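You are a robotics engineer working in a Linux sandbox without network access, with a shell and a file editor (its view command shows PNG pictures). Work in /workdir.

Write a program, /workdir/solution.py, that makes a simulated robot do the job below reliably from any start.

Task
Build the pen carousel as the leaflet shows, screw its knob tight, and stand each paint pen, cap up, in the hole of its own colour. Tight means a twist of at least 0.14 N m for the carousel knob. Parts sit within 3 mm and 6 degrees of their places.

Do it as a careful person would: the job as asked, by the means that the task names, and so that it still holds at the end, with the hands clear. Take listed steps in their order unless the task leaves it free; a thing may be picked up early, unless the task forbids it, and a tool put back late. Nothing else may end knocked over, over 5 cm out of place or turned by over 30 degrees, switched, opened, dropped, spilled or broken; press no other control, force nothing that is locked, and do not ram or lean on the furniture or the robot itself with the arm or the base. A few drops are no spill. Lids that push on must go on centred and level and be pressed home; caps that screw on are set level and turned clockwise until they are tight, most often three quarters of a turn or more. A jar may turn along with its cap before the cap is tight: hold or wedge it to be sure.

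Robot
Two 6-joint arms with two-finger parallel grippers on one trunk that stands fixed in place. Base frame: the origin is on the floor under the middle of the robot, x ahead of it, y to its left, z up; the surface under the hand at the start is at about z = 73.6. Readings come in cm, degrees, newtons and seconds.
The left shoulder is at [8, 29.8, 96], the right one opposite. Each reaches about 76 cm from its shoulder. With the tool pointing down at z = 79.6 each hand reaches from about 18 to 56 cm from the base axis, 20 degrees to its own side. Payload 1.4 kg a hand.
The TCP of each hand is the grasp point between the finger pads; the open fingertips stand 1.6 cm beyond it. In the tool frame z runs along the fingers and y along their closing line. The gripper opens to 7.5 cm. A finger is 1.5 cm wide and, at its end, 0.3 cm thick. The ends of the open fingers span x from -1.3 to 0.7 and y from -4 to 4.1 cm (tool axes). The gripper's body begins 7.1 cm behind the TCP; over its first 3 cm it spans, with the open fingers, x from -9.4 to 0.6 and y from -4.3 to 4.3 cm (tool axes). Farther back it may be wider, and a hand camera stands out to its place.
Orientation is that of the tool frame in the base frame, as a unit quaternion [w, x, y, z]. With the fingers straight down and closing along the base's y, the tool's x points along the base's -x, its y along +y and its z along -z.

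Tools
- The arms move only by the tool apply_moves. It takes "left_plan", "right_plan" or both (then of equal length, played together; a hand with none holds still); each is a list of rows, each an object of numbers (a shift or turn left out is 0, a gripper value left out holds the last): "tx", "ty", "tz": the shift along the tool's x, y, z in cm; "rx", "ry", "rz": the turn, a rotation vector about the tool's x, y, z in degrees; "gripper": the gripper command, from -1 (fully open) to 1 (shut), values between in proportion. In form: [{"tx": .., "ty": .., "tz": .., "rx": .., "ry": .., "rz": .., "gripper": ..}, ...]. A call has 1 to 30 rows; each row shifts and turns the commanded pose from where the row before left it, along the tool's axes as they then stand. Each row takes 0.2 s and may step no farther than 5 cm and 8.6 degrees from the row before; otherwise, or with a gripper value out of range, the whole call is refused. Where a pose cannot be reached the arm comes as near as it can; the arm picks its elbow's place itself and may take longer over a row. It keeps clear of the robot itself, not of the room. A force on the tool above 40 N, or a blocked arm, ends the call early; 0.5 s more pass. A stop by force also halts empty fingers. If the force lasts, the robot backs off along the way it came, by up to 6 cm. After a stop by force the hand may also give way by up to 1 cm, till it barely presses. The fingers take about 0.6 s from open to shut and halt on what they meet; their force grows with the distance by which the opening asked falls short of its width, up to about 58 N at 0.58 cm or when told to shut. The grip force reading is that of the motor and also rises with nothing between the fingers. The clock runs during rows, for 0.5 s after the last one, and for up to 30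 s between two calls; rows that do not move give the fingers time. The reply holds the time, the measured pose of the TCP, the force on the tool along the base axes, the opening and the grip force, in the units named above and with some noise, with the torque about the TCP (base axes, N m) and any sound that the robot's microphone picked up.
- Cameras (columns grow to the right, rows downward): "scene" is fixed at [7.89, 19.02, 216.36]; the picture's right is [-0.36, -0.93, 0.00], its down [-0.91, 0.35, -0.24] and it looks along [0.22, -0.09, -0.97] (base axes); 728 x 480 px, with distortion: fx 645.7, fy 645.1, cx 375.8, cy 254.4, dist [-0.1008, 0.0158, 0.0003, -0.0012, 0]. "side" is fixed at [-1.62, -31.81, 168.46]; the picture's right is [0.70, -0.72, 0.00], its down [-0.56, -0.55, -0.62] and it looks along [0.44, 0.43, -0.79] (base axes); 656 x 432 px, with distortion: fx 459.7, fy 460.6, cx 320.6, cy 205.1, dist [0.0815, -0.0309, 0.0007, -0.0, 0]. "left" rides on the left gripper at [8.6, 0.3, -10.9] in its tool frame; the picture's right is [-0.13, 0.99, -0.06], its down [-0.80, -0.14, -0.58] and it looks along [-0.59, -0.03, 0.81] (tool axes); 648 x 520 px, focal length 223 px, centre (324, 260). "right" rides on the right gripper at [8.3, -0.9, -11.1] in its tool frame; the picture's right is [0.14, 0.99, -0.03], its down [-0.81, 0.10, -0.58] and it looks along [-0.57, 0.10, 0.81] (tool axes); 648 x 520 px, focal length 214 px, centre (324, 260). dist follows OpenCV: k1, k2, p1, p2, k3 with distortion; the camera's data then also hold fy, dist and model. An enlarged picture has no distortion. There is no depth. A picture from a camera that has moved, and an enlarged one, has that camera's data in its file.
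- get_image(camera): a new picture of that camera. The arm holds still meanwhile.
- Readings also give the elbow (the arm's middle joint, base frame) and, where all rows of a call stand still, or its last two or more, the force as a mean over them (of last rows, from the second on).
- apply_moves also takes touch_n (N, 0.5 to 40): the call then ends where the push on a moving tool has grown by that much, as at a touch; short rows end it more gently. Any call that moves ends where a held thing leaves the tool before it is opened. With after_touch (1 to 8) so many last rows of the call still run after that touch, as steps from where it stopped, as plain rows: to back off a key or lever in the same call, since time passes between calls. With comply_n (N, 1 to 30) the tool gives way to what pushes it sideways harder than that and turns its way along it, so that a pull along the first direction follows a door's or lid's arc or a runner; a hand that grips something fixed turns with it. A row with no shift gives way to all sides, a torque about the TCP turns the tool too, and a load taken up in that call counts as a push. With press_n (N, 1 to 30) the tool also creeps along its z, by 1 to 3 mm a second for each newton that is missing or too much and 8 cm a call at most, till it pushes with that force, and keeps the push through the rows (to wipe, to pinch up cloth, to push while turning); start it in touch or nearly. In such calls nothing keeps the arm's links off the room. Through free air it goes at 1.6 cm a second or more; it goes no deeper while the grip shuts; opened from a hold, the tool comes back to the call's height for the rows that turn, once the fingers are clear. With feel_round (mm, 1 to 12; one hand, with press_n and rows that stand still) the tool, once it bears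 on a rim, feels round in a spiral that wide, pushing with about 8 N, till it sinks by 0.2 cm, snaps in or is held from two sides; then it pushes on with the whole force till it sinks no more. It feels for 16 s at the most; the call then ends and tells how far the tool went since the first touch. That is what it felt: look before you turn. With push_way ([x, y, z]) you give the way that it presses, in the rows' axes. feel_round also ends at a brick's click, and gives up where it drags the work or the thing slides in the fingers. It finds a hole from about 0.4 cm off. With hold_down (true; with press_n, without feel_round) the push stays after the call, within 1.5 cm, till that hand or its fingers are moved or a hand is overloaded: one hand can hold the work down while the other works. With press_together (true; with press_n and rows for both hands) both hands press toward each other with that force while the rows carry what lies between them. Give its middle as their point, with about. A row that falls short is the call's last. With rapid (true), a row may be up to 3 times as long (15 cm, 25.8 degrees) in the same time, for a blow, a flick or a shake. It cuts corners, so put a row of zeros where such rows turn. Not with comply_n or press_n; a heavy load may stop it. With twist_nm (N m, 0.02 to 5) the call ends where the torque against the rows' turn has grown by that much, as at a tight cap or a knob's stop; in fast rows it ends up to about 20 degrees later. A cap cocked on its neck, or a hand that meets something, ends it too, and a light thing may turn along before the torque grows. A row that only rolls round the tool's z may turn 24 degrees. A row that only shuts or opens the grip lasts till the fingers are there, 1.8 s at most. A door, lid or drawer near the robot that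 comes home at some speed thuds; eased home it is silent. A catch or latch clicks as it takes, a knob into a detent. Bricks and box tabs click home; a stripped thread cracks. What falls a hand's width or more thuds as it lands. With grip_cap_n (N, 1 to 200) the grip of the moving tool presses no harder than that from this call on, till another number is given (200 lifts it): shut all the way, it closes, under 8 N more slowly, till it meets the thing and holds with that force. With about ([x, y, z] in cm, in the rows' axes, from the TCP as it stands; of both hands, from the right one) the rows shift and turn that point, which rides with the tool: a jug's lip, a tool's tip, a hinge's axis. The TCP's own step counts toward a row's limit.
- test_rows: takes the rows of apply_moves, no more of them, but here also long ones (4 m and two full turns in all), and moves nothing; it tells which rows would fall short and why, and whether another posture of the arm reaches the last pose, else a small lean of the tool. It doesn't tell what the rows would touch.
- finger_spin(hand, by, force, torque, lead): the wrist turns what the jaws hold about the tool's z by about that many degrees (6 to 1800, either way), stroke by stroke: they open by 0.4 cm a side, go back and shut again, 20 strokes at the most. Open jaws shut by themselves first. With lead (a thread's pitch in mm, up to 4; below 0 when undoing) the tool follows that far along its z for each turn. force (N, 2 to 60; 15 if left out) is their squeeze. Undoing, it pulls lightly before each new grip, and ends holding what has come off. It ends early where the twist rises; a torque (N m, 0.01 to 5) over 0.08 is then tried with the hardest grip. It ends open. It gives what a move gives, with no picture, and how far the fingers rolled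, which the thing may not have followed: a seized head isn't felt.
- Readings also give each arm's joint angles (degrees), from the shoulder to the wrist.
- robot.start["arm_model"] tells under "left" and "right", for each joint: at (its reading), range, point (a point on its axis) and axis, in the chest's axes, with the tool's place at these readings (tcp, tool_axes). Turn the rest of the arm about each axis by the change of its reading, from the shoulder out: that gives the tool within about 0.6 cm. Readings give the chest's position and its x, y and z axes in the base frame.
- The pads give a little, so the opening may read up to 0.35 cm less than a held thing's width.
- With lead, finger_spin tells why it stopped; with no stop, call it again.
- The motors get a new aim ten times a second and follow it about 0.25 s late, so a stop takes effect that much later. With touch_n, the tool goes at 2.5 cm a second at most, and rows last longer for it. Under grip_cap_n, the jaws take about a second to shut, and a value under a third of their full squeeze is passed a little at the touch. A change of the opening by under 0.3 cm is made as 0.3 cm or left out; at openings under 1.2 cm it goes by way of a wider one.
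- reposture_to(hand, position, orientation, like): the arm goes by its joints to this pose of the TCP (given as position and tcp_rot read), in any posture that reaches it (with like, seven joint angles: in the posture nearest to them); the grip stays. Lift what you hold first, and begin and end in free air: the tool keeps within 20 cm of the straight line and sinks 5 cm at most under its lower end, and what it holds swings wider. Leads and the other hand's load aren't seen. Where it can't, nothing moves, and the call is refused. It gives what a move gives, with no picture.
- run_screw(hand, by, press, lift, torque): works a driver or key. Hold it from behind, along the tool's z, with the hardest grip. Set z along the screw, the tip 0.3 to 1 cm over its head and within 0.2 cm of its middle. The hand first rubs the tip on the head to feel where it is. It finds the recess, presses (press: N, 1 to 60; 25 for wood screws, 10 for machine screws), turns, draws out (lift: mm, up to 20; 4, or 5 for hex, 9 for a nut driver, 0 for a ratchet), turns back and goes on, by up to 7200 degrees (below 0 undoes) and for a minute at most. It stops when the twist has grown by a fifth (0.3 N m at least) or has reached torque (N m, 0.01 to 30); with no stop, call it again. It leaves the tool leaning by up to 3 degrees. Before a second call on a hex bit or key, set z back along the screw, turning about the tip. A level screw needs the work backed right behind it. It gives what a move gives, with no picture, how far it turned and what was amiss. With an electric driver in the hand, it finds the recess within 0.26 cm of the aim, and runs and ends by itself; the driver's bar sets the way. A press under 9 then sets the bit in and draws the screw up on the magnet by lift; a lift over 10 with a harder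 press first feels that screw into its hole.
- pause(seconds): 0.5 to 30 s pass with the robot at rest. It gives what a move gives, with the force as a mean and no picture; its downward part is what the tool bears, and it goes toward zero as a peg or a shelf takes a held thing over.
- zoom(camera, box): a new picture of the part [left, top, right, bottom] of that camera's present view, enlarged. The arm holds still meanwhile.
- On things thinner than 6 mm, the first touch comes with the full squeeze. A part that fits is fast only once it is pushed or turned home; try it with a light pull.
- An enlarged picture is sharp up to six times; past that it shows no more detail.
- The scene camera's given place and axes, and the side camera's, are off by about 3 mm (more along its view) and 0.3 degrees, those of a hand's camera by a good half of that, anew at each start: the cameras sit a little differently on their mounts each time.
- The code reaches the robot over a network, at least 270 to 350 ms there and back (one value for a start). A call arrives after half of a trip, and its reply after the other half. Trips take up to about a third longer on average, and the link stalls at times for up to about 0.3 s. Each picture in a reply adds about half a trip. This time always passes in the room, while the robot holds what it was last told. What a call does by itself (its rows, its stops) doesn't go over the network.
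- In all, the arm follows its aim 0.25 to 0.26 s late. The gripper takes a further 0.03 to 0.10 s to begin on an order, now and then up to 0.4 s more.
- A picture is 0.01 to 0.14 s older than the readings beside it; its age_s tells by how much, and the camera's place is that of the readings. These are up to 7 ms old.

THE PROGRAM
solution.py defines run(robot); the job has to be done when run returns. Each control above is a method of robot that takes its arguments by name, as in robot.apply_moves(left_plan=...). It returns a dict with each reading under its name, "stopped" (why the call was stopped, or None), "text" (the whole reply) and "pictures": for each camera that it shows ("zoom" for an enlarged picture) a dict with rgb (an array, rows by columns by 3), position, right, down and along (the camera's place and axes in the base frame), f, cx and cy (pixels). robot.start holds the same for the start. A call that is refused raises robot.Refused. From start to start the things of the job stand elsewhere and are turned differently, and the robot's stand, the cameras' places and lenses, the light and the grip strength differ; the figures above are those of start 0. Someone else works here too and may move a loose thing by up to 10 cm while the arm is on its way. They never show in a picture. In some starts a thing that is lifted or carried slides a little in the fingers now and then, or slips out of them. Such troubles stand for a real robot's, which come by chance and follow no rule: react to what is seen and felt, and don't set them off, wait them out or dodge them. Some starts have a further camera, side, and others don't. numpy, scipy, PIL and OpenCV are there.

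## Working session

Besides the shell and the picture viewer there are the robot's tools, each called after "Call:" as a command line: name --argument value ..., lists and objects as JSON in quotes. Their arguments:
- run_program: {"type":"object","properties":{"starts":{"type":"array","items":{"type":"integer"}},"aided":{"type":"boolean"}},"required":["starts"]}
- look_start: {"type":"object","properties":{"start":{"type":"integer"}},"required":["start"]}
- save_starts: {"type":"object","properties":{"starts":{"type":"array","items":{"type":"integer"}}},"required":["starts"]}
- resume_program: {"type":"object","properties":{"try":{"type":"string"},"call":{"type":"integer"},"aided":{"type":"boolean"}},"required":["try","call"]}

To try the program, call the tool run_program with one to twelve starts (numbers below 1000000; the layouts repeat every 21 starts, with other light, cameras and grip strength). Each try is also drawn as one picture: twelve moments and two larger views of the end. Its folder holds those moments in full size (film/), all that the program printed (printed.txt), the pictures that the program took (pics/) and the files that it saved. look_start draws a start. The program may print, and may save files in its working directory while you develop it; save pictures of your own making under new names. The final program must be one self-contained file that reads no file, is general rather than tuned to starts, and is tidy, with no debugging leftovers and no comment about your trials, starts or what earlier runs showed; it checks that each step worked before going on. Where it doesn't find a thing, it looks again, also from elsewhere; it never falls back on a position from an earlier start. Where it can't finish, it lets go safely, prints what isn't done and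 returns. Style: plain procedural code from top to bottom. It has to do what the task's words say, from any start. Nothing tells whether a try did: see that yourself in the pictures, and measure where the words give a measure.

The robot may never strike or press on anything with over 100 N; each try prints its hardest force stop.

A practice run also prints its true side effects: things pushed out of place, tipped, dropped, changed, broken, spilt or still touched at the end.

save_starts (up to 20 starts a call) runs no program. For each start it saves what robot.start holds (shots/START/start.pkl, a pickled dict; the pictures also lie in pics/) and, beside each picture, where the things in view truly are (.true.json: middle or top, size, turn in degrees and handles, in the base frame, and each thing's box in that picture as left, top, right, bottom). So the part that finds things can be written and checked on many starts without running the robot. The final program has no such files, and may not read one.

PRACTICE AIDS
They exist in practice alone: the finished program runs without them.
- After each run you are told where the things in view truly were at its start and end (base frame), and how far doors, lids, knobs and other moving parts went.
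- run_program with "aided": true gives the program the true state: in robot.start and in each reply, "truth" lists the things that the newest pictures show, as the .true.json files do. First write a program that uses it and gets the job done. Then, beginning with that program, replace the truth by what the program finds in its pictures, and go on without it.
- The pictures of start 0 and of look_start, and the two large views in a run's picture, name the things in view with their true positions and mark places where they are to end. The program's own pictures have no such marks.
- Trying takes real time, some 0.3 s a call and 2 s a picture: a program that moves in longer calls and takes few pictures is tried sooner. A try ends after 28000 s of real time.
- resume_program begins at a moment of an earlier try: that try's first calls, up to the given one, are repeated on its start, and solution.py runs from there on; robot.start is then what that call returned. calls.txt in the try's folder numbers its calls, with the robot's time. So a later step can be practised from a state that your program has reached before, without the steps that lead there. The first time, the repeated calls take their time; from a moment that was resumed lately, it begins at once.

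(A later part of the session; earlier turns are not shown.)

```bash
cd /workdir && cat src/55_parts.py src/60_find.py
```

```text
# ---------------------------------------------------------------- the parts, at their nominal size

COLOURS = ["red", "orange", "yellow", "green", "teal", "blue", "purple", "pink", "brown", "black", "grey", "white"]
PENS = [colour + " pen" for colour in COLOURS]
HOLES = 5.78 * heading(-30.0 * np.arange(12)) + 1.4 * UP
RACK_HOLES = np.array([(x, y, 0.35) for x in (-5, 0, 5) for y in (-2.5, 2.5)])
BORE, PITCH, MAT_THICKNESS = 0.55, 0.1, 1.15
SPINDLE_TOP, THREAD_START, PEN_SEAT, RACK_TOP = 15.4, 15.1, 3.2, 3.0

# The leaflet's order, and how high above the mat each part comes to rest.
SEATS = {"thrust bearing": 1.6, "pen tray": 2.6, "short spacer": 4.8, "colour wheel": 6.4, "long spacer": 9.2,
         "nib dish": 11.8, "brass collar": 13.4, "knob": 14.4}
LARGE = ["base", "pen tray", "colour wheel"]
REVERSIBLE = ["thrust bearing", "short spacer", "long spacer", "brass collar"]


def ring_shape(radius, height):
    rims = [(radius - 0.02, 0.025), (radius - 0.02, height - 0.02), (BORE + 0.1, 0), (BORE + 0.1, height)]
    return make_shape([(BORE, radius - 0.005, 0, height)], rims)


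SHAPES = {
    "base": make_shape([(0, 5.47, 0.2, 0.8), (0, 0.5, 1.6, 14.3), (0, 0.29, 14.3, SPINDLE_TOP)],
                       [(5.47, 0.2), (5.47, 0.8), (0.2, SPINDLE_TOP)]),
    "thrust bearing": make_shape([(BORE, 1.5, 0, 0.35), (BORE, 1.4, 0, 1.0), (BORE, 1.5, 0.65, 1.0)],
                                 [(1.5, 0), (1.5, 0.35), (1.5, 0.65), (1.5, 1.0), (0.63, 0), (0.63, 1.0)]),
    "pen tray": make_shape([(BORE, 7.22, 0, 0.6), (6.82, 7.22, 0.6, 1.0), (BORE, 1.4, 0.6, 2.2)],
                           [(7.14, 0.1), (7.14, 1.0), (6.82, 1.0), (6.82, 0.6), (1.4, 0.6), (1.38, 2.17), (0.53, 2.1)]),
    "short spacer": ring_shape(1.0, 1.6),
    "colour wheel": make_shape([(BORE, 7.3, 0, 1.4), (BORE, 1.4, 1.4, 2.8)],
                               [(7.3, 0), (7.3, 1.33), (2.4, 1.4), (1.4, 1.4), (1.38, 2.77), (0.53, 2.68)],
                               [(*hole, radius) for hole in HOLES for radius in (0.85, 1.27)]),
    "long spacer": ring_shape(1.0, 2.6),
    "nib dish": make_shape([(BORE, 1.0, 0, 1.6), (2.42, 2.7, 0.8, 1.6)],
                           [(2.7, 0.8), (2.7, 1.6), (2.42, 1.6), (1.0, 1.6), (BORE + 0.1, 1.6)]),
    "brass collar": ring_shape(0.9, 1.0),
    "knob": make_shape([(0, 1.0, 0, 0.6), (0, 1.48, 0.6, 1.9), (0, 1.2, 1.9, 2.2)], [(0.98, 0), (1.45, 0.6), (1.46, 1.9), (1.2, 2.2)]),
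    **dict.fromkeys(PENS, make_shape([(0, 0.606, 0, 13.5)], [(0.59, 0), (0.606, 9.5), (0.606, 12.3), (0.56, 13.5)])),
}

# The colours of the parts against the grey mat, as logarithms: brightness, red over blue, green over both.
TINTS = {"thrust bearing": (0.2, 0, -0.05), "pen tray": (0.15, 0.45, 0.05), "short spacer": (-0.85, 0, -0.05),
         "colour wheel": (0.15, 0.45, 0.05), "long spacer": (-0.85, 0, -0.05), "nib dish": (0.2, 0.05, -0.05),
         "brass collar": (-0.35, 1.0, 0.25), "knob": (-0.85, 0, -0.05)}
PEN_TINTS = np.array([(-0.38, 1.02, -0.45), (-0.17, 1.04, -0.02), (-0.12, 1.23, 0.47), (-0.44, 0.03, 0.5),
                      (-0.24, -0.89, 0.37), (-0.42, -0.94, -0.18), (-0.25, -0.35, -0.49), (0.18, 0.15, -0.36),
                      (-0.51, 0.38, -0.06), (-0.83, -0.02, -0.04), (-0.01, -0.04, -0.04), (0.42, -0.02, -0.03)])
TINTS.update(zip(PENS, PEN_TINTS))
TOP_LIGHT = np.array([0.28, 0, 0])  # how much brighter a pen is when it lies
BAND_TINT = np.array([0.27, -0.03, -0.03])
PEN_SPOTS = np.outer([0.3, 1, 2, 3.5, 5, 6.5, 8, 9.1, 9.9, 11.9, 12.8], UP)  # the last four lie on either side of the band's ends

# Where things are held: their width between the pads, and how high above their bottom the fingers end.
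HOLDS = {"thrust bearing": (3.0, 0.18), "pen tray": (2.8, 0.85), "short spacer": (2.0, 0.28), "colour wheel": (2.8, 1.62),
         "long spacer": (2.0, 0.9), "nib dish": (5.4, 0.5), "brass collar": (1.8, 0.18), "knob": (2.9, 0.7),
         **dict.fromkeys(PENS, (1.2, 11.3))}


# ---------------------------------------------------------------- finding things

def middle_of(job, name, pose):
    return apply(pose, UP * job.scale * SHAPES[name].height / 2)


def size_of(job, name):
    return job.scale * np.hypot(SHAPES[name].radius, SHAPES[name].height / 2)


def upright(pose):
    return bool(pose[2, 2] > 0.7)


def reversed_pose(job, name, pose):
    return pose @ shift(job.scale * SHAPES[name].height * UP) @ turn("x", 180)


def hole_depth(job):
    """How deep a pen goes into the wheel, on the mat or on the spindle."""
    return job.scale * (HOLES[0, 2] + (SEATS["colour wheel"] - PEN_SEAT) * (job.poses["colour wheel"][2, 3] > job.mat_z + 3))


def off_mat(job, points):
    """How far points lie outside the mat's outline; negative within it."""
    local = apply(inv(job.base), points)[..., :2]
    return (np.concatenate([local, -local], -1) - job.mat_edges).max(-1)


def things(job, without=None):
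    """The names and poses of all things whose places are known."""
    return [(name, pose) for name, pose in [("base", job.base), *job.poses.items()] if name != without]


def within(job, some_things, points):
    """Which points lie in one of the things or just beside it."""
    found = np.zeros(points.shape[:-1], bool)
    for name, pose in some_things:
        local = apply(inv(pose), points) / job.scale
        for _, radius, bottom, top in SHAPES[name].tubes + [0, 0.3, -0.3, 0.3]:
            found |= (norm(local[..., :2]) < radius) & (local[..., 2] > bottom) & (local[..., 2] < top)
    return found


def mat_grid(job, step, margin):
    return apply(job.base, grid(*(np.arange(-job.mat_edges[k + 2] - margin, job.mat_edges[k] + margin, step) for k in (0, 1))))


def balance(job, views):
    """Notes the mat's colour in each view, as the grey that other colours are judged against."""
    for view in views:
        pixels = project(view, mat_grid(job, 2, -1))
        pixels = pixels[in_picture(view, pixels)]
        view.ground = np.median(sample(view.rgb, pixels) if len(pixels) > 40 else view.rgb[::8, ::8].reshape(-1, 3), 0) + 1


def to_tints(rgb, ground):
    return np.log(rgb / ground + 0.1) @ [[1 / 3, 1, -0.5], [1 / 3, 0, 1], [1 / 3, -1, -0.5]]


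def tints(view, points):
    """The colours at points of a balanced view (see TINTS); NaN outside the picture."""
    pixels = project(view, points)
    return np.where(in_picture(view, pixels)[..., None], to_tints(sample(view.rgb, pixels), view.ground), np.nan)


def off_colour(tint, views, points):
    """How far, from 0 to 1, the colours at points are from a tint."""
    misses = norm((np.array([tints(view, points) for view in views]) - tint) * [0.8, 1, 1])
    return (np.nansum(np.clip(misses - 0.3, 0, 1), 0) + 0.1) / (np.isfinite(misses).sum(0) + 0.3)


def peaks(score, count, apart):
    """The highest values of an image and their pixels."""
    score, found = score.copy(), []
    for _ in range(count):
        _, value, _, pixel = cv2.minMaxLoc(score)
        found.append((value, np.array(pixel)))
        cv2.circle(score, pixel, int(apart), -9, -1)
    return found


def round_spots(view, radii, z, count):
    """The best circles of each radius that a view shows at height z, as (score, radius, middle)."""
    zoom = min(1, 2.5 / min(radii))
    near = np.zeros(PLAN_SIZE[::-1], np.uint8)
    cv2.circle(near, to_plan(view.pose[:3, 3]).astype(int).tolist(), int(1.5 * (view.pose[2, 3] - z) / PLAN_STEP), 1, -1)
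    plan = plan_view(view, view.rgb, z)
    x, y, w, h = cv2.boundingRect(near * plan[..., 1])
    if min(w, h) < 40:
        return []
    field, spots = edge_field(SimpleNamespace(rgb=plan[y:y + h, x:x + w]), zoom), []
    for radius in radii:
        size = radius * zoom / PLAN_STEP
        down, across = np.mgrid[-int(size) - 3:int(size) + 4, -int(size) - 3:int(size) + 4]
        ring = np.exp(-2 * (np.hypot(across, down) - size) ** 2 + 2j * np.arctan2(down, across))
        votes = (cv2.filter2D(field[..., 0], -1, ring.real) + cv2.filter2D(field[..., 1], -1, ring.imag)) / np.float32(np.abs(ring).sum())
        spots += [(score, radius, from_plan((pixel + 0.5) / zoom - 0.5 + [x, y], z)) for score, pixel in peaks(votes, count, size)]
    return spots


def find_base(job, views):
    """Finds the carousel's base roughly, as the best dark disc of its size."""
    spots = []
    for view in views:
        for score, radius, middle in round_spots(view, SHAPES["base"].radius * np.arange(0.88, 1.13, 0.03), job.mat_z + 0.8, 2):
            rings = middle + radius * np.multiply.outer([0.7, 1.2], heading(np.arange(0, 360, 10)))
            inside, outside = np.median(sample(view.rgb[..., 0], project(view, rings)), 1)
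            spots.append((score * (inside < 0.9 * outside), radius, middle))
    score, radius, middle = max(spots, key=lambda spot: spot[0], default=(0, 0, 0))
    if score > 0.55:
        job.scale, job.base = radius / SHAPES["base"].radius, shift(middle - 0.8 * UP)
    return score > 0.55


def mat_edge(job, views, angle, about_at, half_length):
    """Where the grey mat gives way to the wooden table along a heading from the base, and how sharply."""
    distances = about_at + np.arange(-4, 4, 0.1)
    points = apply(job.base @ turn("z", angle), grid(distances, half_length * np.linspace(-1, 1, 60)))
    total, count = 0, 1e-3
    for view in views:
        pixels = project(view, points)
        warmth, seen = np.log(sample(view.rgb, pixels) + 10.0) @ [1, 0, -1], in_picture(view, pixels)
        total += ((warmth[:, 4:] - warmth[:, :-4]) * (seen[:, 4:] & seen[:, :-4])).sum(0)
        count += (seen[:, 4:] & seen[:, :-4]).sum(0)
    return (total / count).max(), distances[2 + (total / count).argmax()]


def find_mat(job, views):
    """Turns the base's frame square with the mat, and measures how far the mat reaches behind, left, ahead and right."""
    job.base = job.base @ turn("z", max(np.arange(-45, 45, 0.3), key=lambda angle: mat_edge(job, views, angle + 180, 19.5, 35)))
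    sides = ((0, 13.5, 35), (90, 40.5, 15), (180, 19.5, 35), (270, 40.5, 15))
    job.mat_edges = np.array([mat_edge(job, views, *side)[1] for side in sides])


def measure_base(job, views):
    """Measures the base's pose and, on it, the size of all the parts."""
    near = nearest_views(views, apply(job.base, 6 * UP), 9, 8)
    fits = [locate(SHAPES["base"], [job.base], job.scale * share, near, [0.6, 0.6, 0.8, 0.3, 0.3, 0, 0.02])
            for share in np.arange(0.92, 1.04, 0.016)]
    fit = max(fits, key=lambda fit: fit.found.mean())
    fit = fit_shape(SHAPES["base"], fit.pose, fit.scale, near, [0.3, 0.3, 0.3, 1, 1, 0, 0.02])
    job.base, job.scale, job.mat_z = fit.pose, fit.scale, fit.pose[2, 3]
    return fit.found.mean() > 0.45


def likeness(name, view):
    """How much each pixel of a view has a part's colour rather than the mat's, from 0 to 1."""
    found, tint = to_tints(view.rgb, view.ground), np.array(TINTS[name])
    along = found @ unit(tint)
    beside = norm(found - along[..., None] * unit(tint))
    return np.float32(np.clip(1.5 * along / max(norm(tint), 0.3) - 0.4, 0, 1) * np.exp(-(beside / 0.35) ** 2))


def colour_blobs(job, name, views):
    """Points in space that many views show in a part's colour, and that no known thing accounts for."""
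    points = np.float32(mat_grid(job, 0.6, 10) + np.arange(-0.6, 15, 0.6)[:, None, None, None] * UP)
    total, count = 0, 3
    for view in views:
        pixels = project(view, points)
        total, count = total + sample(likeness(name, view), pixels), count + in_picture(view, pixels)
    blur = size_of(job, name) / 0.6
    blobs = (gaussian_filter((total / count) ** 2, blur / 3) - gaussian_filter((total / count) ** 2, blur)) * on_table(job, points)
    blobs[blobs > 0.01] *= ~within(job, things(job), points[blobs > 0.01])
    return [points[blobs[:, y, x].argmax(), y, x] for _, (x, y) in peaks(blobs.max(0), 3, 1.3 * blur)]


def silhouette_scores(job, name, views, poses):
    """How well a part's colour ends at its outline in the views, at each of some poses."""
    ways, scores = heading(np.arange(0, 360, 20))[:, :2], 0
    points = apply_all(sized(poses, job.scale), SHAPES[name].points[::len(SHAPES[name].points) // 70])
    for view in views:
        pixels, reach = project(view, points), 0.25 * pixels_per_cm(view, poses[0, :3, 3])
        rim = np.take_along_axis(pixels, (pixels @ ways.T).argmax(1)[..., None], 1)
        rim, image = np.array([rim, (rim + np.roll(rim, 1, 1)) / 2]), cv2.GaussianBlur(likeness(name, view), (0, 0), reach / 2)
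        scores += (sample(image, rim - reach * ways) - sample(image, rim + reach * ways)).mean((0, 2)) / len(views)
    return scores


def floors_under(job, name, view, spot):
    """The heights of the flat surfaces, a part's seat among them, that the ray from a camera through a spot meets."""
    mat, beyond = apply(job.base, apply(inv(job.base), spot) * [1, 1, 0])[2], off_mat(job, at_height(view, spot, job.mat_z + 1))
    floors = [mat] * bool(beyond < 0.7) + [mat - MAT_THICKNESS] * bool(beyond > 0)
    decks = [(pose, *SHAPES[other].tubes[0, [1, 3]]) for other, pose in things(job) if other in LARGE]
    for pose, radius, height in decks + [(rack, 8, RACK_TOP) for rack in job.racks] + [(job.base, 1, SEATS[name])]:
        middle = apply(pose, job.scale * height * UP)
        if norm((at_height(view, spot, middle[2] + 1) - middle)[:2]) < job.scale * radius:
            floors.append(middle[2])
    return floors


def resting_poses(job, name, view, spot, tipped):
    """The ways that a part seen at a spot may rest there."""
    radius, height, poses = job.scale * SHAPES[name].radius, job.scale * SHAPES[name].height, []
    attitudes = [(0, way) for way in ((0, 10, 20) if name == "colour wheel" else (0,))]
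    if tipped:
        attitudes += [(20, way) for way in range(0, 360, 60)] + [(90, way) for way in range(0, 180, 30)]
        attitudes += [(180 - tilt, way + 180) for tilt, way in attitudes if name not in REVERSIBLE]
    for z in floors_under(job, name, view, spot):
        for tilt, way in attitudes:
            rise = height / 2 * abs(np.cos(np.radians(tilt))) + radius * np.sin(np.radians(tilt))
            middle = at_height(view, spot, z + 1.2 * rise) - 0.2 * rise * UP
            poses.append(shift(middle) @ turn("z", way) @ turn("y", tilt) @ shift(-height / 2 * UP))
    return [pose for pose in poses if not within(job, job.poses.items(), middle_of(job, name, pose))]


def likely_spots(job, name, views):
    """Round spots of a part's size and colour that no known thing accounts for, each with the view that shows it."""
    radius, spots = job.scale * SHAPES[name].radius, []
    for view in views:
        for score, _, middle in round_spots(view, [radius], job.mat_z + 1.2, 12):
            rim = middle + (radius - 0.25) * heading(np.arange(0, 360, 10))
            if on_table(job, middle):
                spots.append((score - 0.6 * off_colour(TINTS[name], [view], rim).mean(), middle, view))
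    taken, chosen = [(apply(rack, hole), 2) for rack in job.racks for hole in job.scale * RACK_HOLES], []
    for score, middle, view in sorted(spots, key=lambda spot: -spot[0]):
        if score > 0.2 and len(chosen) < 5 and all(norm((middle - place)[:2]) > room for place, room in taken):
            chosen += [] if within(job, job.poses.items(), middle) else [(middle, view)]
            taken.append((middle, 1.2 * radius))
    return chosen


def weigh_poses(job, name, guesses, views, spread):
    """Fits a part round the most promising guesses, and rates each fit by its edges and colour and by its silhouette."""
    shape, fits = SHAPES[name], []
    skin = shape.points - 0.2 * unit(shape.points - shape.height / 2 * UP)
    poses, scores = map(np.array, zip(*(search_shape(shape, guess, job.scale, views, spread) for guess in guesses)))
    for best in np.argsort(-scores - 2 * silhouette_scores(job, name, views, poses))[:3 + len(guesses) // 8]:
        fit = fit_shape(shape, poses[best], job.scale, views, spread, 0.15)
        paint = off_colour(TINTS[name], views, apply(sized(fit.pose, job.scale), skin)).mean() * (name not in LARGE)
        fits.append(altered(fit, name=name, merit=(scores[best] + 2 * fit.found.mean()) / 3 - 0.6 * paint,
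                            silhouette=silhouette_scores(job, name, views, fit.pose[None])[0]))
    return fits


def find_parts(job, names, views):
    """Looks for parts, upright ones first, tells them apart by shape and colour in all views, and notes their poses."""
    fits, above = [], [view for view in views if view.camera == "scene"]
    for spotters, tipped in ((above, False), (views, False), (views, True))[:1 if len(above) == len(views) else 3]:
        for name in names:
            if name in job.poses or tipped and name in LARGE:
                continue
            rise, tilt = (0.2, 6) if tipped else (0.3, 3) if name in LARGE else (0.1, 0.3)
            spots = likely_spots(job, name, spotters)[:3 if tipped else 5]
            if spotters is views:
                others = [apply(job.base, (job.scale * SEATS[name] + 1) * UP)] + (colour_blobs(job, name, views) if tipped else [])
                spots += [(spot, above[0]) for spot in others]
            for spot, view in spots:
                near, guesses = nearest_views(views, spot, size_of(job, name), 6), resting_poses(job, name, view, spot, tipped)
                if near and guesses:
                    fits += weigh_poses(job, name, guesses, near, [0.45, 0.45, rise, tilt, tilt, tilt, 0])
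        merits = [fit.merit + tipped * (fit.silhouette + 0.05 + 0.05 * (fit.pose[2, 2] > 0.995)) for fit in fits]
        for merit, fit in sorted(zip(merits, fits), key=lambda pair: -pair[0]):
            if fit.name not in job.poses and merit > 0.6 and not within(job, job.poses.items(), middle_of(job, fit.name, fit.pose)):
                job.poses[fit.name] = fit.pose


def flank_votes(job, views, starts, ends):
    """How well the views show both flanks of a pen whose axis runs between each pair of points."""
    total, count = np.zeros(starts.shape[:-1], np.float32), np.full(starts.shape[:-1], 2, np.float32)
    for view in views:
        field, flanks = edge_field(view, 1), []
        flank = 0.6 * job.scale * unit(np.cross(starts - view.pose[:3, 3], ends - starts))
        for side in (flank, -flank):
            low, high = project(view, starts + side), project(view, ends + side)
            edges = np.mean([sample(field, pixels) for pixels in np.linspace(np.float32(low), np.float32(high), 6)], 0)
            flanks.append(-(edges * doubled(unit(high - low))).sum(-1))
        weight = in_picture(view, low) * in_picture(view, high) * np.clip(norm(high - low) / 30 - 0.5, 0, 1.5)
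        total += weight * np.minimum(*flanks)
        count += weight
    return total / count


def find_pens(job, views):
    """Finds the two racks by their rows of pens, and tells the pens apart by their colours."""
    feet = mat_grid(job, 0.2, 3)
    votes = flank_votes(job, views, feet + 6 * job.scale * UP, feet + 13.3 * job.scale * UP)
    votes = cv2.GaussianBlur(votes, (0, 0), 0.7) - cv2.GaussianBlur(votes, (0, 0), 6)
    racks = []
    for angle in np.arange(0, 180, 1.5):
        steps = apply(turn("z", angle), job.scale * RACK_HOLES / 0.2)
        each = np.array([cv2.warpAffine(votes, np.c_[np.eye(2), step[:2]], votes.shape[::-1]) for step in steps])
        racks += [(value, feet[y, x], angle) for value, (x, y) in peaks(each.mean(0) + 0.5 * each.min(0), 2, 80)]
    racks.sort(key=lambda rack: -rack[0])
    racks = [racks[0], next(rack for rack in racks if norm(rack[1] - racks[0][1]) > 15)]
    if racks[1][0] < 0.18:
        return
    job.racks = [shift(middle - job.base[:3, 3]) @ job.base @ turn("z", angle) for _, middle, angle in racks]
    poses = np.vstack([rack @ shift(job.scale * RACK_HOLES) for rack in job.racks])
    painted = poses[:, None, :3, 3] + job.scale * np.outer([7, 8.5, 12.9, 13.2], UP)
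    seen = np.nanmedian([tints(view, painted) for view in views], (0, 2))
    misses = norm((PEN_TINTS - PEN_TINTS.mean(0))[:, None] - (seen - seen.mean(0))) ** 2
    job.poses.update(zip(PENS, poses[linear_sum_assignment(misses)[1]]))


def on_table(job, points):
    """Which points lie where a thing can come to rest: over the mat or near it, short of the leaflet and the robot."""
    x, _, z = np.moveaxis(apply(inv(job.base), points), -1, 0)
    return (off_mat(job, points) < 14) & (x < job.mat_edges[0] + 3) & (points[..., 0] > 20) & (abs(z - 9) < 10.2)


def pen_planes(job, name, view):
    """Planes that may hold a pen's axis, one beside each long edge with the pen's colour: origin, ray and normal."""
    tint = TINTS[name] + TOP_LIGHT / 2
    image = np.uint8(np.clip(128 + 150 * to_tints(view.rgb, view.ground) @ unit(tint), 0, 255))
    lines = cv2.createLineSegmentDetector().detect(image)[0]
    ends = rays(view, np.reshape([] if lines is None else lines, (-1, 2, 2)))
    a, b = np.vstack([ends, ends[:, ::-1]]).transpose(1, 0, 2)
    ways, normals = unit(a + b), unit(np.cross(a, b))
    origins = view.pose[:3, 3] + 0.6 * job.scale * normals
    depths = (view.pose[2, 3] - job.mat_z - 2) / np.maximum(-ways[:, 2], 0.5)
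    spots = origins + depths[:, None] * ways
    misses = np.fmin(norm((tints(view, spots) - tint) * [0.5, 1, 1]), 2) + ~on_table(job, spots)
    best = np.argsort(2 * misses - np.log(np.minimum(depths * norm(a - b), 8)))[:30]
    return np.stack([origins, ways, normals], 1)[best]


def pen_axes(job, name, views):
    """Lines that may be a pen's axis, the likeliest first, as points and directions: where planes from two views meet."""
    origins, ways, normals = np.vstack([pen_planes(job, name, view) for view in views]).transpose(1, 0, 2)
    depths = ((origins * normals).sum(1) - origins @ normals.T) / (ways @ normals.T + 1e-9)
    points, axes = origins[:, None] + depths[..., None] * ways[:, None], np.cross(normals[:, None], normals)
    likely = (norm(axes) > 0.3) & (norm(points - points.swapaxes(0, 1)) < 6) & on_table(job, points)
    points, axes = points[likely], unit(axes[likely])
    scores = flank_votes(job, views, points - 3 * axes, points + 3 * axes) - off_colour(TINTS[name] + TOP_LIGHT / 2, views, points)
    best = np.argsort(-scores)[:3000]
    return points[best], axes[best]


def pen_merits(job, name, views, poses):
    """How well the views show a pen's flanks, its colour and the step to its pale band, at each of some poses."""
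    points, axes = apply_all(sized(poses, job.scale), PEN_SPOTS), poses[:, None, :3, 2]
    contrast, steps = BAND_TINT - TINTS[name], []
    for view in views:
        seen = tints(view, points + 0.6 * unit(np.cross(axes, np.cross(view.pose[:3, 3] - points, axes))))
        steps.append((seen[:, [-3, -2]] - seen[:, [-4, -1]]) @ contrast / (contrast @ contrast))
    band = np.clip(np.nan_to_num(steps), -0.5, 0.5).mean(0) @ [0.7, 0.3]
    paint = off_colour(TINTS[name] + TOP_LIGHT * norm(axes[..., None, :2]), views, points[:, :-3]).mean(1)
    return flank_votes(job, views, points[:, 0], points[:, -1]) + band - paint


def find_pen(job, name, views):
    """Looks for one pen, however it stands or lies, and notes its pose."""
    (points, axes), known, best = pen_axes(job, name, views), things(job), 0.5
    untried = ~within(job, known, points)
    for _ in range(14):
        if untried.any():
            point, axis = points[untried][0], axes[untried][0]
            poses = np.vstack([shift(point) @ swing(UP, way) @ shift(np.outer(np.arange(-13, 0, 0.2), UP)) for way in (axis, -axis)])
            near = nearest_views(views, point, 12, 10) or views
            guess = poses[pen_merits(job, name, near, poses).argmax()]
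            untried &= ~within(job, [(name, guess)], points)
            pose = locate(SHAPES[name], [guess], job.scale, near, [0.25, 0.25, 0.25, 1.5, 1.5, 1.5, 0]).pose
            merit = pen_merits(job, name, near, pose[None])[0]
            if merit > best and not within(job, known, middle_of(job, name, pose)):
                job.poses[name], best = pose, merit
```

```bash
cd /workdir && cat src/70_plan.py src/75_survey.py
```

```text
# ---------------------------------------------------------------- planning

LEANS, SPINS = np.arange(-130, 131, 5.0), turn("z", np.arange(180, -180, -10.0))


def width_of(job, name):
    return job.scale * HOLDS[name][0]


def obstacles(job, without=None):
    """Balls (x, y, z, radius) that fill the things on the table and the space under them."""
    tops = [(apply(rack, job.scale * (grid(np.linspace(-7.6, 7.6, 20), np.linspace(-4.9, 4.9, 13)) + RACK_TOP * UP)), 0)
            for rack in job.racks]
    for name, pose in things(job, without):
        for _, radius, bottom, top in job.scale * SHAPES[name].tubes:
            if radius < 0.7:
                tops.append((apply(pose, np.outer(np.linspace(bottom + 0.3, top - 0.3, 16), UP)), radius))
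            for ring in np.arange(radius, 0.7, -2):
                circle = ring * heading(np.arange(0, 360, (30 if ring == radius else 110) / ring))
                tops.append((apply(pose, [circle + top * UP, circle + bottom * UP]), 0))
    balls = np.vstack([np.insert(points.reshape(-1, 3), 3, radius, 1) for points, radius in tops])
    balls = (balls - np.outer(np.arange(18), [0, 0, 1, 0])[:, None]).reshape(-1, 4)
    balls = balls[np.argsort(-balls[:, 2])][:np.sum(balls[:, 2] > job.mat_z - 1)]
    return np.float32(balls[np.unique((balls / [0.3, 0.3, 1, 0.3]).round() @ [1, 1e3, 1e6, 1e9], return_index=True)[1]])


def clearance(job, tools, opening, balls, load=None):
    """How far the gripper and its load stay from the balls at each pose, counted up to 3 cm."""
    least = np.full(len(tools), 3.0)
    for first in range(0, len(tools), 100):
        local = apply_all(np.float32(inv(tools[first:first + 100])), balls[:, :3])
        which, ball = np.nonzero((abs(local[..., 1]) < 9) & (abs(local[..., 0]) < 14) & (abs(local[..., 2] + 9) < 14))
        np.minimum.at(least, first + which, gripper_distance(local[which, ball], opening) - balls[ball, 3])
    if load:
        shape, local = SHAPES[load.name], apply_all(inv(tools @ load.grip), balls[:, :3]) / job.scale
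        outside = np.maximum(norm(local[..., :2]) - shape.radius, abs(local[..., 2] - shape.height / 2) - shape.height / 2)
        least = np.minimum(least, (job.scale * outside - balls[:, 3]).min(1))
    return least


def headroom(job, tools, opening):
    """For each pose, how high the gripper stays above mat and table, and how far it strays behind or beside the mat."""
    corners, doubt = apply_all(tools, gripper_corners(opening)), 0.05 * np.maximum(-gripper_corners(opening)[:, 2], 0)
    x, y, z = np.moveaxis(apply(inv(job.base), corners), -1, 0)
    behind, left, ahead, right = job.mat_edges
    beside = np.maximum(y - left, -y - right)
    over_table = np.max([beside, x - behind, -x - ahead], 0) > 0.15
    astray = np.maximum(x - behind - 0.4 * z, np.minimum(beside - 4, corners[..., 0] - 36))
    return (z + MAT_THICKNESS * over_table - doubt).min(-1), np.maximum(astray.max(-1), 0)


def strain(job, hand, tools, margin=1.0):
    """How awkward tool poses are for an arm; infinite where it cannot take them."""
    readings = reading_for(job, hand, tools)
    joints, room = arm_joints(hand, readings), joint_room(hand, readings)
    cost = (joints[..., 4] / 40) ** 2 + (joints[..., 5] / 80) ** 2 + np.maximum(12 - room, 0) / 5
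    fine = (room > 3 * margin) & (trunk_room(readings) > 0.9 * margin) & (SIDE[hand] * joints[..., 0] > 5 * margin - 92)
    return np.where(fine, cost, np.inf)


def raised(job, hand, tool, height):
    """A pose lifted by as much of that height as the arm reaches."""
    column = lifted(tool, np.linspace(0, max(height, 0), 16))
    return column[np.cumprod(np.isfinite(strain(job, hand, column[1:], 0.3))).sum()]


def route(job, hand, start, goal, opening, load):
    """The poses of a way up from the start, across and down to the goal that keeps clear of all things; or None."""
    balls, best, most_room = obstacles(job, load and load.name), None, 0.4
    bottoms = [min(apply(pose, gripper_corners(opening))[:, 2].min(), (pose @ load.grip)[2, 3] if load else np.inf)
               for pose in (start, goal)]
    for pull in (0, 7, 14, 21):
        for level in job.mat_z + 2.5 + job.scale * np.array([3, 7, 14, SPINDLE_TOP, 16.8, 20]):
            ends = [raised(job, hand, pose, level - bottom) for pose, bottom in zip((start, goal), bottoms)]
            across = joint_path(job, hand, *ends)
            inward = unit((shoulder(hand) - across[:, :3, 3]) * [1, 1, 0]) + 0.3 * UP
            across = shift(pull * inward * np.sin(np.linspace(0, np.pi, len(across)))[:, None]) @ across
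            if np.isfinite(across).all() and np.isfinite(strain(job, hand, across[1:], 0.2)).all():
                across = in_steps([across[0], *across], 3)
                height, astray = headroom(job, across, opening)
                room = min(clearance(job, across, opening, balls, load).min(), height.min(), 2)
                room -= 0.1 * (astray.max() - astray[[0, -1]].max())
                if room > most_room:
                    best, most_room = [across[0], *across, across[-1], goal], room
                if room > 1.9:
                    return best
    return best


def grips_for(job, name, x=-0.15, z=0.9, higher=0.0):
    """The poses of a thing in the tool, one for each lean, with its axis through the point (x, 0, z)."""
    lean = np.radians(LEANS)
    tips = np.max([(corner - x) * np.sin(lean) for corner in (-0.9, 0.6)], 0) + (1.45 - z) * np.cos(lean)
    return inv(tool_pose(np.outer(job.scale * HOLDS[name][1] + higher + tips, UP), 0, LEANS) @ shift([-x, 0, -z]))


def site_at(job, name, pose, holder=None, entry=0.0, slack=0.0):
    """A place for a thing. It slides onto or into its holder for `entry` cm, and may be let go `slack` cm early."""
    balls = obstacles(job, name)
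    away = norm(balls[:, :2] - middle_of(job, name, pose)[:2])
    top = balls[away < job.scale * SHAPES[name].radius + 6, 2].max(initial=0)
    return SimpleNamespace(pose=pose, holder=holder, entry=entry, slack=slack, clear=max(top + 2.5 - pose[2, 3], 3),
                           balls=balls[away < 30])


def best_holds(job, hand, name, site, grips):
    """For each grip the best side from which to hold a thing at a site: cost, tool pose, early release and clearance."""
    either_way = name in REVERSIBLE and not upright(site.pose)
    poses = np.vstack([pose @ SPINS for pose in [site.pose, reversed_pose(job, name, site.pose)][:1 + either_way]])
    tools, opening = poses @ inv(grips)[:, None], width_of(job, name) + 0.8
    above = np.full(tools.shape[:2], np.inf)
    in_reach = (tools[..., 2, 2] < -0.1) & (joint_room(hand, tools) > -8)
    above[in_reach] = strain(job, hand, lifted(tools[in_reach], max(site.clear, 5)))
    above += ((np.degrees(np.arccos(-0.999 * tools[..., 2, 2])) - (50 if name in PENS else 35)) / 35) ** 2
    table = np.zeros(above.shape + (3,)) + [np.inf, 0, 0]
    for early in np.arange(0, site.slack + 0.1, 0.6):
        left = (above / 2 + 0.5 * early < table[..., 0].min(1, keepdims=True)) & (table[..., 2] < 1)
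        trial = lifted(tools[left], early)
        room, (height, astray) = clearance(job, trial, opening, site.balls), headroom(job, trial, opening)
        if name in REVERSIBLE and off_mat(job, middle_of(job, name, site.pose)) > 0.5:
            tips = gripper_corners(opening)[gripper_corners(opening)[:, 2] > 0]
            room = np.minimum(room, np.maximum(off_mat(job, apply_all(trial, tips)).min(-1), 0.1))
        cost = (above[left] + strain(job, hand, trial)) / 2 + 0.5 * early + 8 * np.maximum(1 - room, 0) ** 2 + 0.3 * astray
        cost += np.where((room > 0.05) & (height > -0.15), 10 * np.maximum(0.1 - height, 0), np.inf)
        table[left] = np.where((cost < table[left][:, 0])[:, None], np.c_[cost, 0 * room + early, room], table[left])
    best = np.arange(len(grips)), table[..., 0].argmin(1)
    return [SimpleNamespace(name=name, hand=hand, grip=grip, tool=tool, cost=cost, early=early, room=room)
            for grip, tool, (cost, early, room) in zip(grips, tools[best], table[best])]


def wheel_hole(job, name, index):
    """A hole of the wheel, as a site for a pen."""
    wheel, depth = job.poses["colour wheel"], hole_depth(job)
    return site_at(job, name, wheel @ shift(job.scale * HOLES[index] - depth * UP), "colour wheel", depth, max(depth - 2.7, 0))


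def home_sites(job, name):
    """Where a part or pen belongs; for the knob, where its thread begins."""
    if name in PENS:
        return [wheel_hole(job, name, PENS.index(name))]
    seat = THREAD_START if name == "knob" else SEATS[name]
    return [site_at(job, name, job.base @ shift(job.scale * seat * UP), "base", job.scale * (SPINDLE_TOP - seat), np.clip(12 - seat, 0, 6))]


def vacant(job, name, sites):
    feet = [job.poses[pen][:3, 3] for pen in PENS if pen != name and pen in job.poses]
    return [site for site in sites if all(norm(site.pose[:3, 3] - foot) > 1.5 for foot in feet)]


def wheel_sites(job, name):
    return vacant(job, name, [wheel_hole(job, name, index) for index in range(len(HOLES))])


def rack_sites(job, name):
    depth = job.scale * (RACK_TOP - RACK_HOLES[0, 2])
    return vacant(job, name, [site_at(job, name, rack @ shift(hole), "rack", depth) for rack in job.racks for hole in job.scale * RACK_HOLES])


def spare_sites(job, name, lying):
    """Places where a thing can be set down for a while: standing and, if asked for, lying any way round."""
    balls, room = obstacles(job, name), size_of(job, name) + 2
    spots = [shift(spot - job.base[:3, 3]) @ job.base for spot in mat_grid(job, 7, -room).reshape(-1, 3)
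             if norm(balls[:, :2] - spot[:2]).min() > room and spot[0] < job.base[0, 3] + room]
    sites = [site_at(job, name, spot) for spot in spots]
    if name in PENS:
        sites += rack_sites(job, name) + wheel_sites(job, name)
    on_side = turn("y", 90) @ shift(-job.scale * np.array([SHAPES[name].radius, 0, SHAPES[name].height / 2]))
    if spots and lying:
        sites += [site_at(job, name, RANDOM.choice(spots) @ spin @ on_side) for spin in SPINS]
    return sites


def plan_move(job, name, goals):
    """The best hand, grip and side for taking a thing to one of the goals or, failing that, to a spare site first."""
    moves, spares, source = [], None, site_at(job, name, job.poses[name])
    spare_height = min(job.scale * (SHAPES[name].height - HOLDS[name][1]), 1.5)
    styles = [(0, {}), (2, dict(x=0.15, z=1.15)), (2, dict(x=-0.4, z=1.15)), (3, dict(higher=spare_height / 2))]
    if name in PENS and not upright(source.pose):
        styles += [(1, dict(higher=-5)), (2, dict(higher=-9.5))]

    def holds_at(site, style):
        holds = [hold for hand in SIDE for hold in best_holds(job, hand, name, site, grips_for(job, name, **style))]
        return holds, np.array([hold.cost for hold in holds])

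    def putting_at(site, style):
        """The costs of setting down. A pen is steadier in a hole, but only some leans let the camera see it go in."""
        risks = 12 * (abs(LEANS - 35) > 35) if site.holder else 2 * upright(site.pose) + 0 * LEANS
        return holds_at(site, style)[1] + np.tile(risks, 2) * (name in PENS)

    usual = np.min([putting_at(goal, {}) for goal in goals], 0)
    for extra, style in styles:
        holds, taking = holds_at(source, style)
        taking += extra + RANDOM.uniform(0, job.setbacks, len(taking))
        options = [(taking + putting_at(goal, style), goal) for goal in goals]
        if min(costs.min() for costs, _ in options) > taking.min() + usual.min() + 7:
            spares = spares or [(np.min(holds_at(site, {})[1] + usual) + 5, site) for site in spare_sites(job, name, not upright(source.pose))]
            options += [(taking + putting_at(site, style) + onward, site) for onward, site in spares if onward < np.inf]
        moves += [(costs.min(), holds[costs.argmin()], site) for costs, site in options]
        cost, hold, site = min(moves, key=lambda move: move[0])
        if cost < 7 + extra:
            break
    return (hold, site) if cost < np.inf else (None, None)


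# ---------------------------------------------------------------- looking round

# Viewpoints of a hand: behind the carousel's base, to the hand's own side, above the mat, lean, and yaw to its own side.
VIEWPOINTS = [(-19, 30, 23, 10, 0), (-7, 32, 27, 35, 30), (-2, 24, 22, 40, -25), (-15, 18, 26, 20, -40),
              (-3, 14, 23, 25, 10), (-21, 10, 22, 5, 25), (-11, 6, 28, 45, -10), (-2, 2, 22, 35, 35),
              (-14, -2, 22, 20, 0), (-5, 0, 25, 45, -30), (18, 0, 23, 35, -45), (18, 0, 23, 35, 45),
              (-19, 16, 22, 35, 45), (-11, 26, 22, 15, -15)]


def parked(hand):
    return tool_pose(shoulder(hand) + 24 * heading(85 * SIDE[hand]) + 6 * UP, 85 * SIDE[hand], 15)


def holding(job, load):
    return gap(job, load.hand) > 0.65 * width_of(job, load.name)


def travel(job, hand, goal, opening=None, load=None):
    """Takes a hand to a pose on a way that keeps clear of all things; tells whether it arrived."""
    for _ in range(3):
        way = route(job, hand, aim_of(job, hand), goal, opening or gap(job, hand), load)
        if way is None or load and not holding(job, load):
            break
        if glide(job, hand, way, opening=opening):
            return True
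    return False


def park(job, hand):
    return norm((aim_of(job, hand) - parked(hand))[:3, 3]) < 6 or travel(job, hand, parked(hand))


def swing_to(job, hand, goal):
    """Takes an empty hand to a pose by its joints, high above the table."""
    return glide(job, hand, joint_path(job, hand, aim_of(job, hand), goal)[1:], opening=WIDE_OPEN)


def whole_view(job):
    return take_view(job, "scene", (0, 0, *job.lenses["scene"]["rgb"].shape[1::-1]))


def overviews(job):
    """Enlarged views from the scene camera that cover the mat and the table round it."""
    middles = [(x, y, 0) for x in (-14, 10) for y in (-36, -12, 12, 36)] + [(26, 0, 0)]
    return [look_at(job, "scene", middle, 18.5) for middle in apply(job.base, middles)]


def tour(job, offset):
    """Plain views from both hands at all viewpoints, shifted by an offset, and some enlarged ones of the base."""
    plain, enlarged = [], []
    for hand, side in SIDE.items():
        for i, (x, y, z, lean, yaw) in enumerate(VIEWPOINTS):
            point = apply(job.base, np.add([x, side * y, z], offset))
            azimuth = bearing_of(point - shoulder(hand))
            poses = tool_pose(point - np.outer(sorted(range(-12, 45), key=abs), heading(azimuth)), azimuth + side * yaw, lean)
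            poses = poses[np.isfinite(strain(job, hand, poses))]
            if len(poses) and swing_to(job, hand, poses[0]):
                plain.append(take_view(job, hand))
                if i in (3, 8):
                    enlarged.append(look_at(job, hand, apply(job.base, 7 * UP), 11))
        swing_to(job, hand, parked(hand))
    return plain, enlarged


def survey(job):
    """Calibrates the arms and cameras and finds the base, the mat, the pens and the parts; tells whether it could."""
    for hand in SIDE:
        swing_to(job, hand, parked(hand))
    for offset in ((0, 0, 0), (-3, 2, 2), (2, -2, 3)):
        whole = whole_view(job)
        if not find_base(job, [whole]):
            continue
        find_mat(job, [whole])
        above = overviews(job)
        plain, enlarged = tour(job, offset)
        if calibrate(job, above + plain, enlarged + [whole]) and measure_base(job, above + plain + enlarged):
            find_mat(job, above)
            balance(job, above + plain + [whole])
            job.ground = whole.ground
            find_pens(job, above + plain)
        if job.racks:
            find_parts(job, list(SEATS), above + plain + [whole])
            return True
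    return False


def search(job, name, thorough):
    """Looks for a thing anew, from above and, if thorough, from the hands too."""
    if all(park(job, hand) for hand in SIDE):
        views = overviews(job) + [whole_view(job)]
        if thorough:
            views += tour(job, [*RANDOM.uniform(-3, 3, 2), 3])[0]
        balance(job, views)
        if name in PENS:
            find_pen(job, name, views)
        else:
            find_parts(job, [part for part in SEATS if part not in job.poses], views)


def screens_for(job, name):
    """The things that may hide a thing, as shapes with their sized poses."""
    return [(SHAPES[other], sized(pose, job.scale)) for other, pose in things(job, name)]


def close_view(job, camera, name, pose):
    return look_at(job, camera, middle_of(job, name, pose), size_of(job, name) + 1.3)


def sighted(job, name, guesses, views, spread):
    """The pose near a guess at which the views show a thing, or else the last view with more leeway; None if it doesn't."""
    views = [altered(view, screens=screens_for(job, name)) for view in views]
    for some, leeway, least in ((views, 0, 0.22 if name == "colour wheel" else 0.33), (views[-1:], 0.3, 0.4)):
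        fit = locate(SHAPES[name], guesses, job.scale, some, np.maximum(spread, [leeway] * 3 + [0] * 4))
        if fit.found[-1] > least:
            return fit.pose
    return None


def note_wheel(job, pose):
    """Turns the wheel and its pens about the spindle to match a pose seen; gives that motion."""
    wheel = job.poses["colour wheel"]
    motion = to_pose(to_six(spun_like(wheel, pose) @ inv(wheel)))
    for name in ["colour wheel"] + PENS:
        if name in job.poses and upright(job.poses[name]) and norm((job.poses[name] - wheel)[:2, 3]) < 7:
            job.poses[name] = motion @ job.poses[name]
    return motion


def follow_wheel(job):
    """Sees from above, by its holes and their colours, how the wheel is turned; gives its motion since last seen."""
    wheel = job.poses["colour wheel"]
    view = altered(close_view(job, "scene", "colour wheel", wheel), ground=job.ground)
    pose = sighted(job, "colour wheel", wheel @ turn("z", [0, -10, 10]), [view], [0.15, 0.15, 0.05, 0, 0, 3, 0])
    if pose is None:
        return None
    poses = pose @ turn("z", np.arange(0, 360, 30))
    patches = job.scale * (HOLES + 1.06 * heading(np.arange(0, 360, 30))[:, None])
    misses = [np.fmin(norm(tints(view, apply(pose, patches)) - PEN_TINTS), 0.8).mean() for pose in poses]
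    return note_wheel(job, poses[np.argmin(misses) if min(misses) < misses[0] - 0.12 else 0])
```

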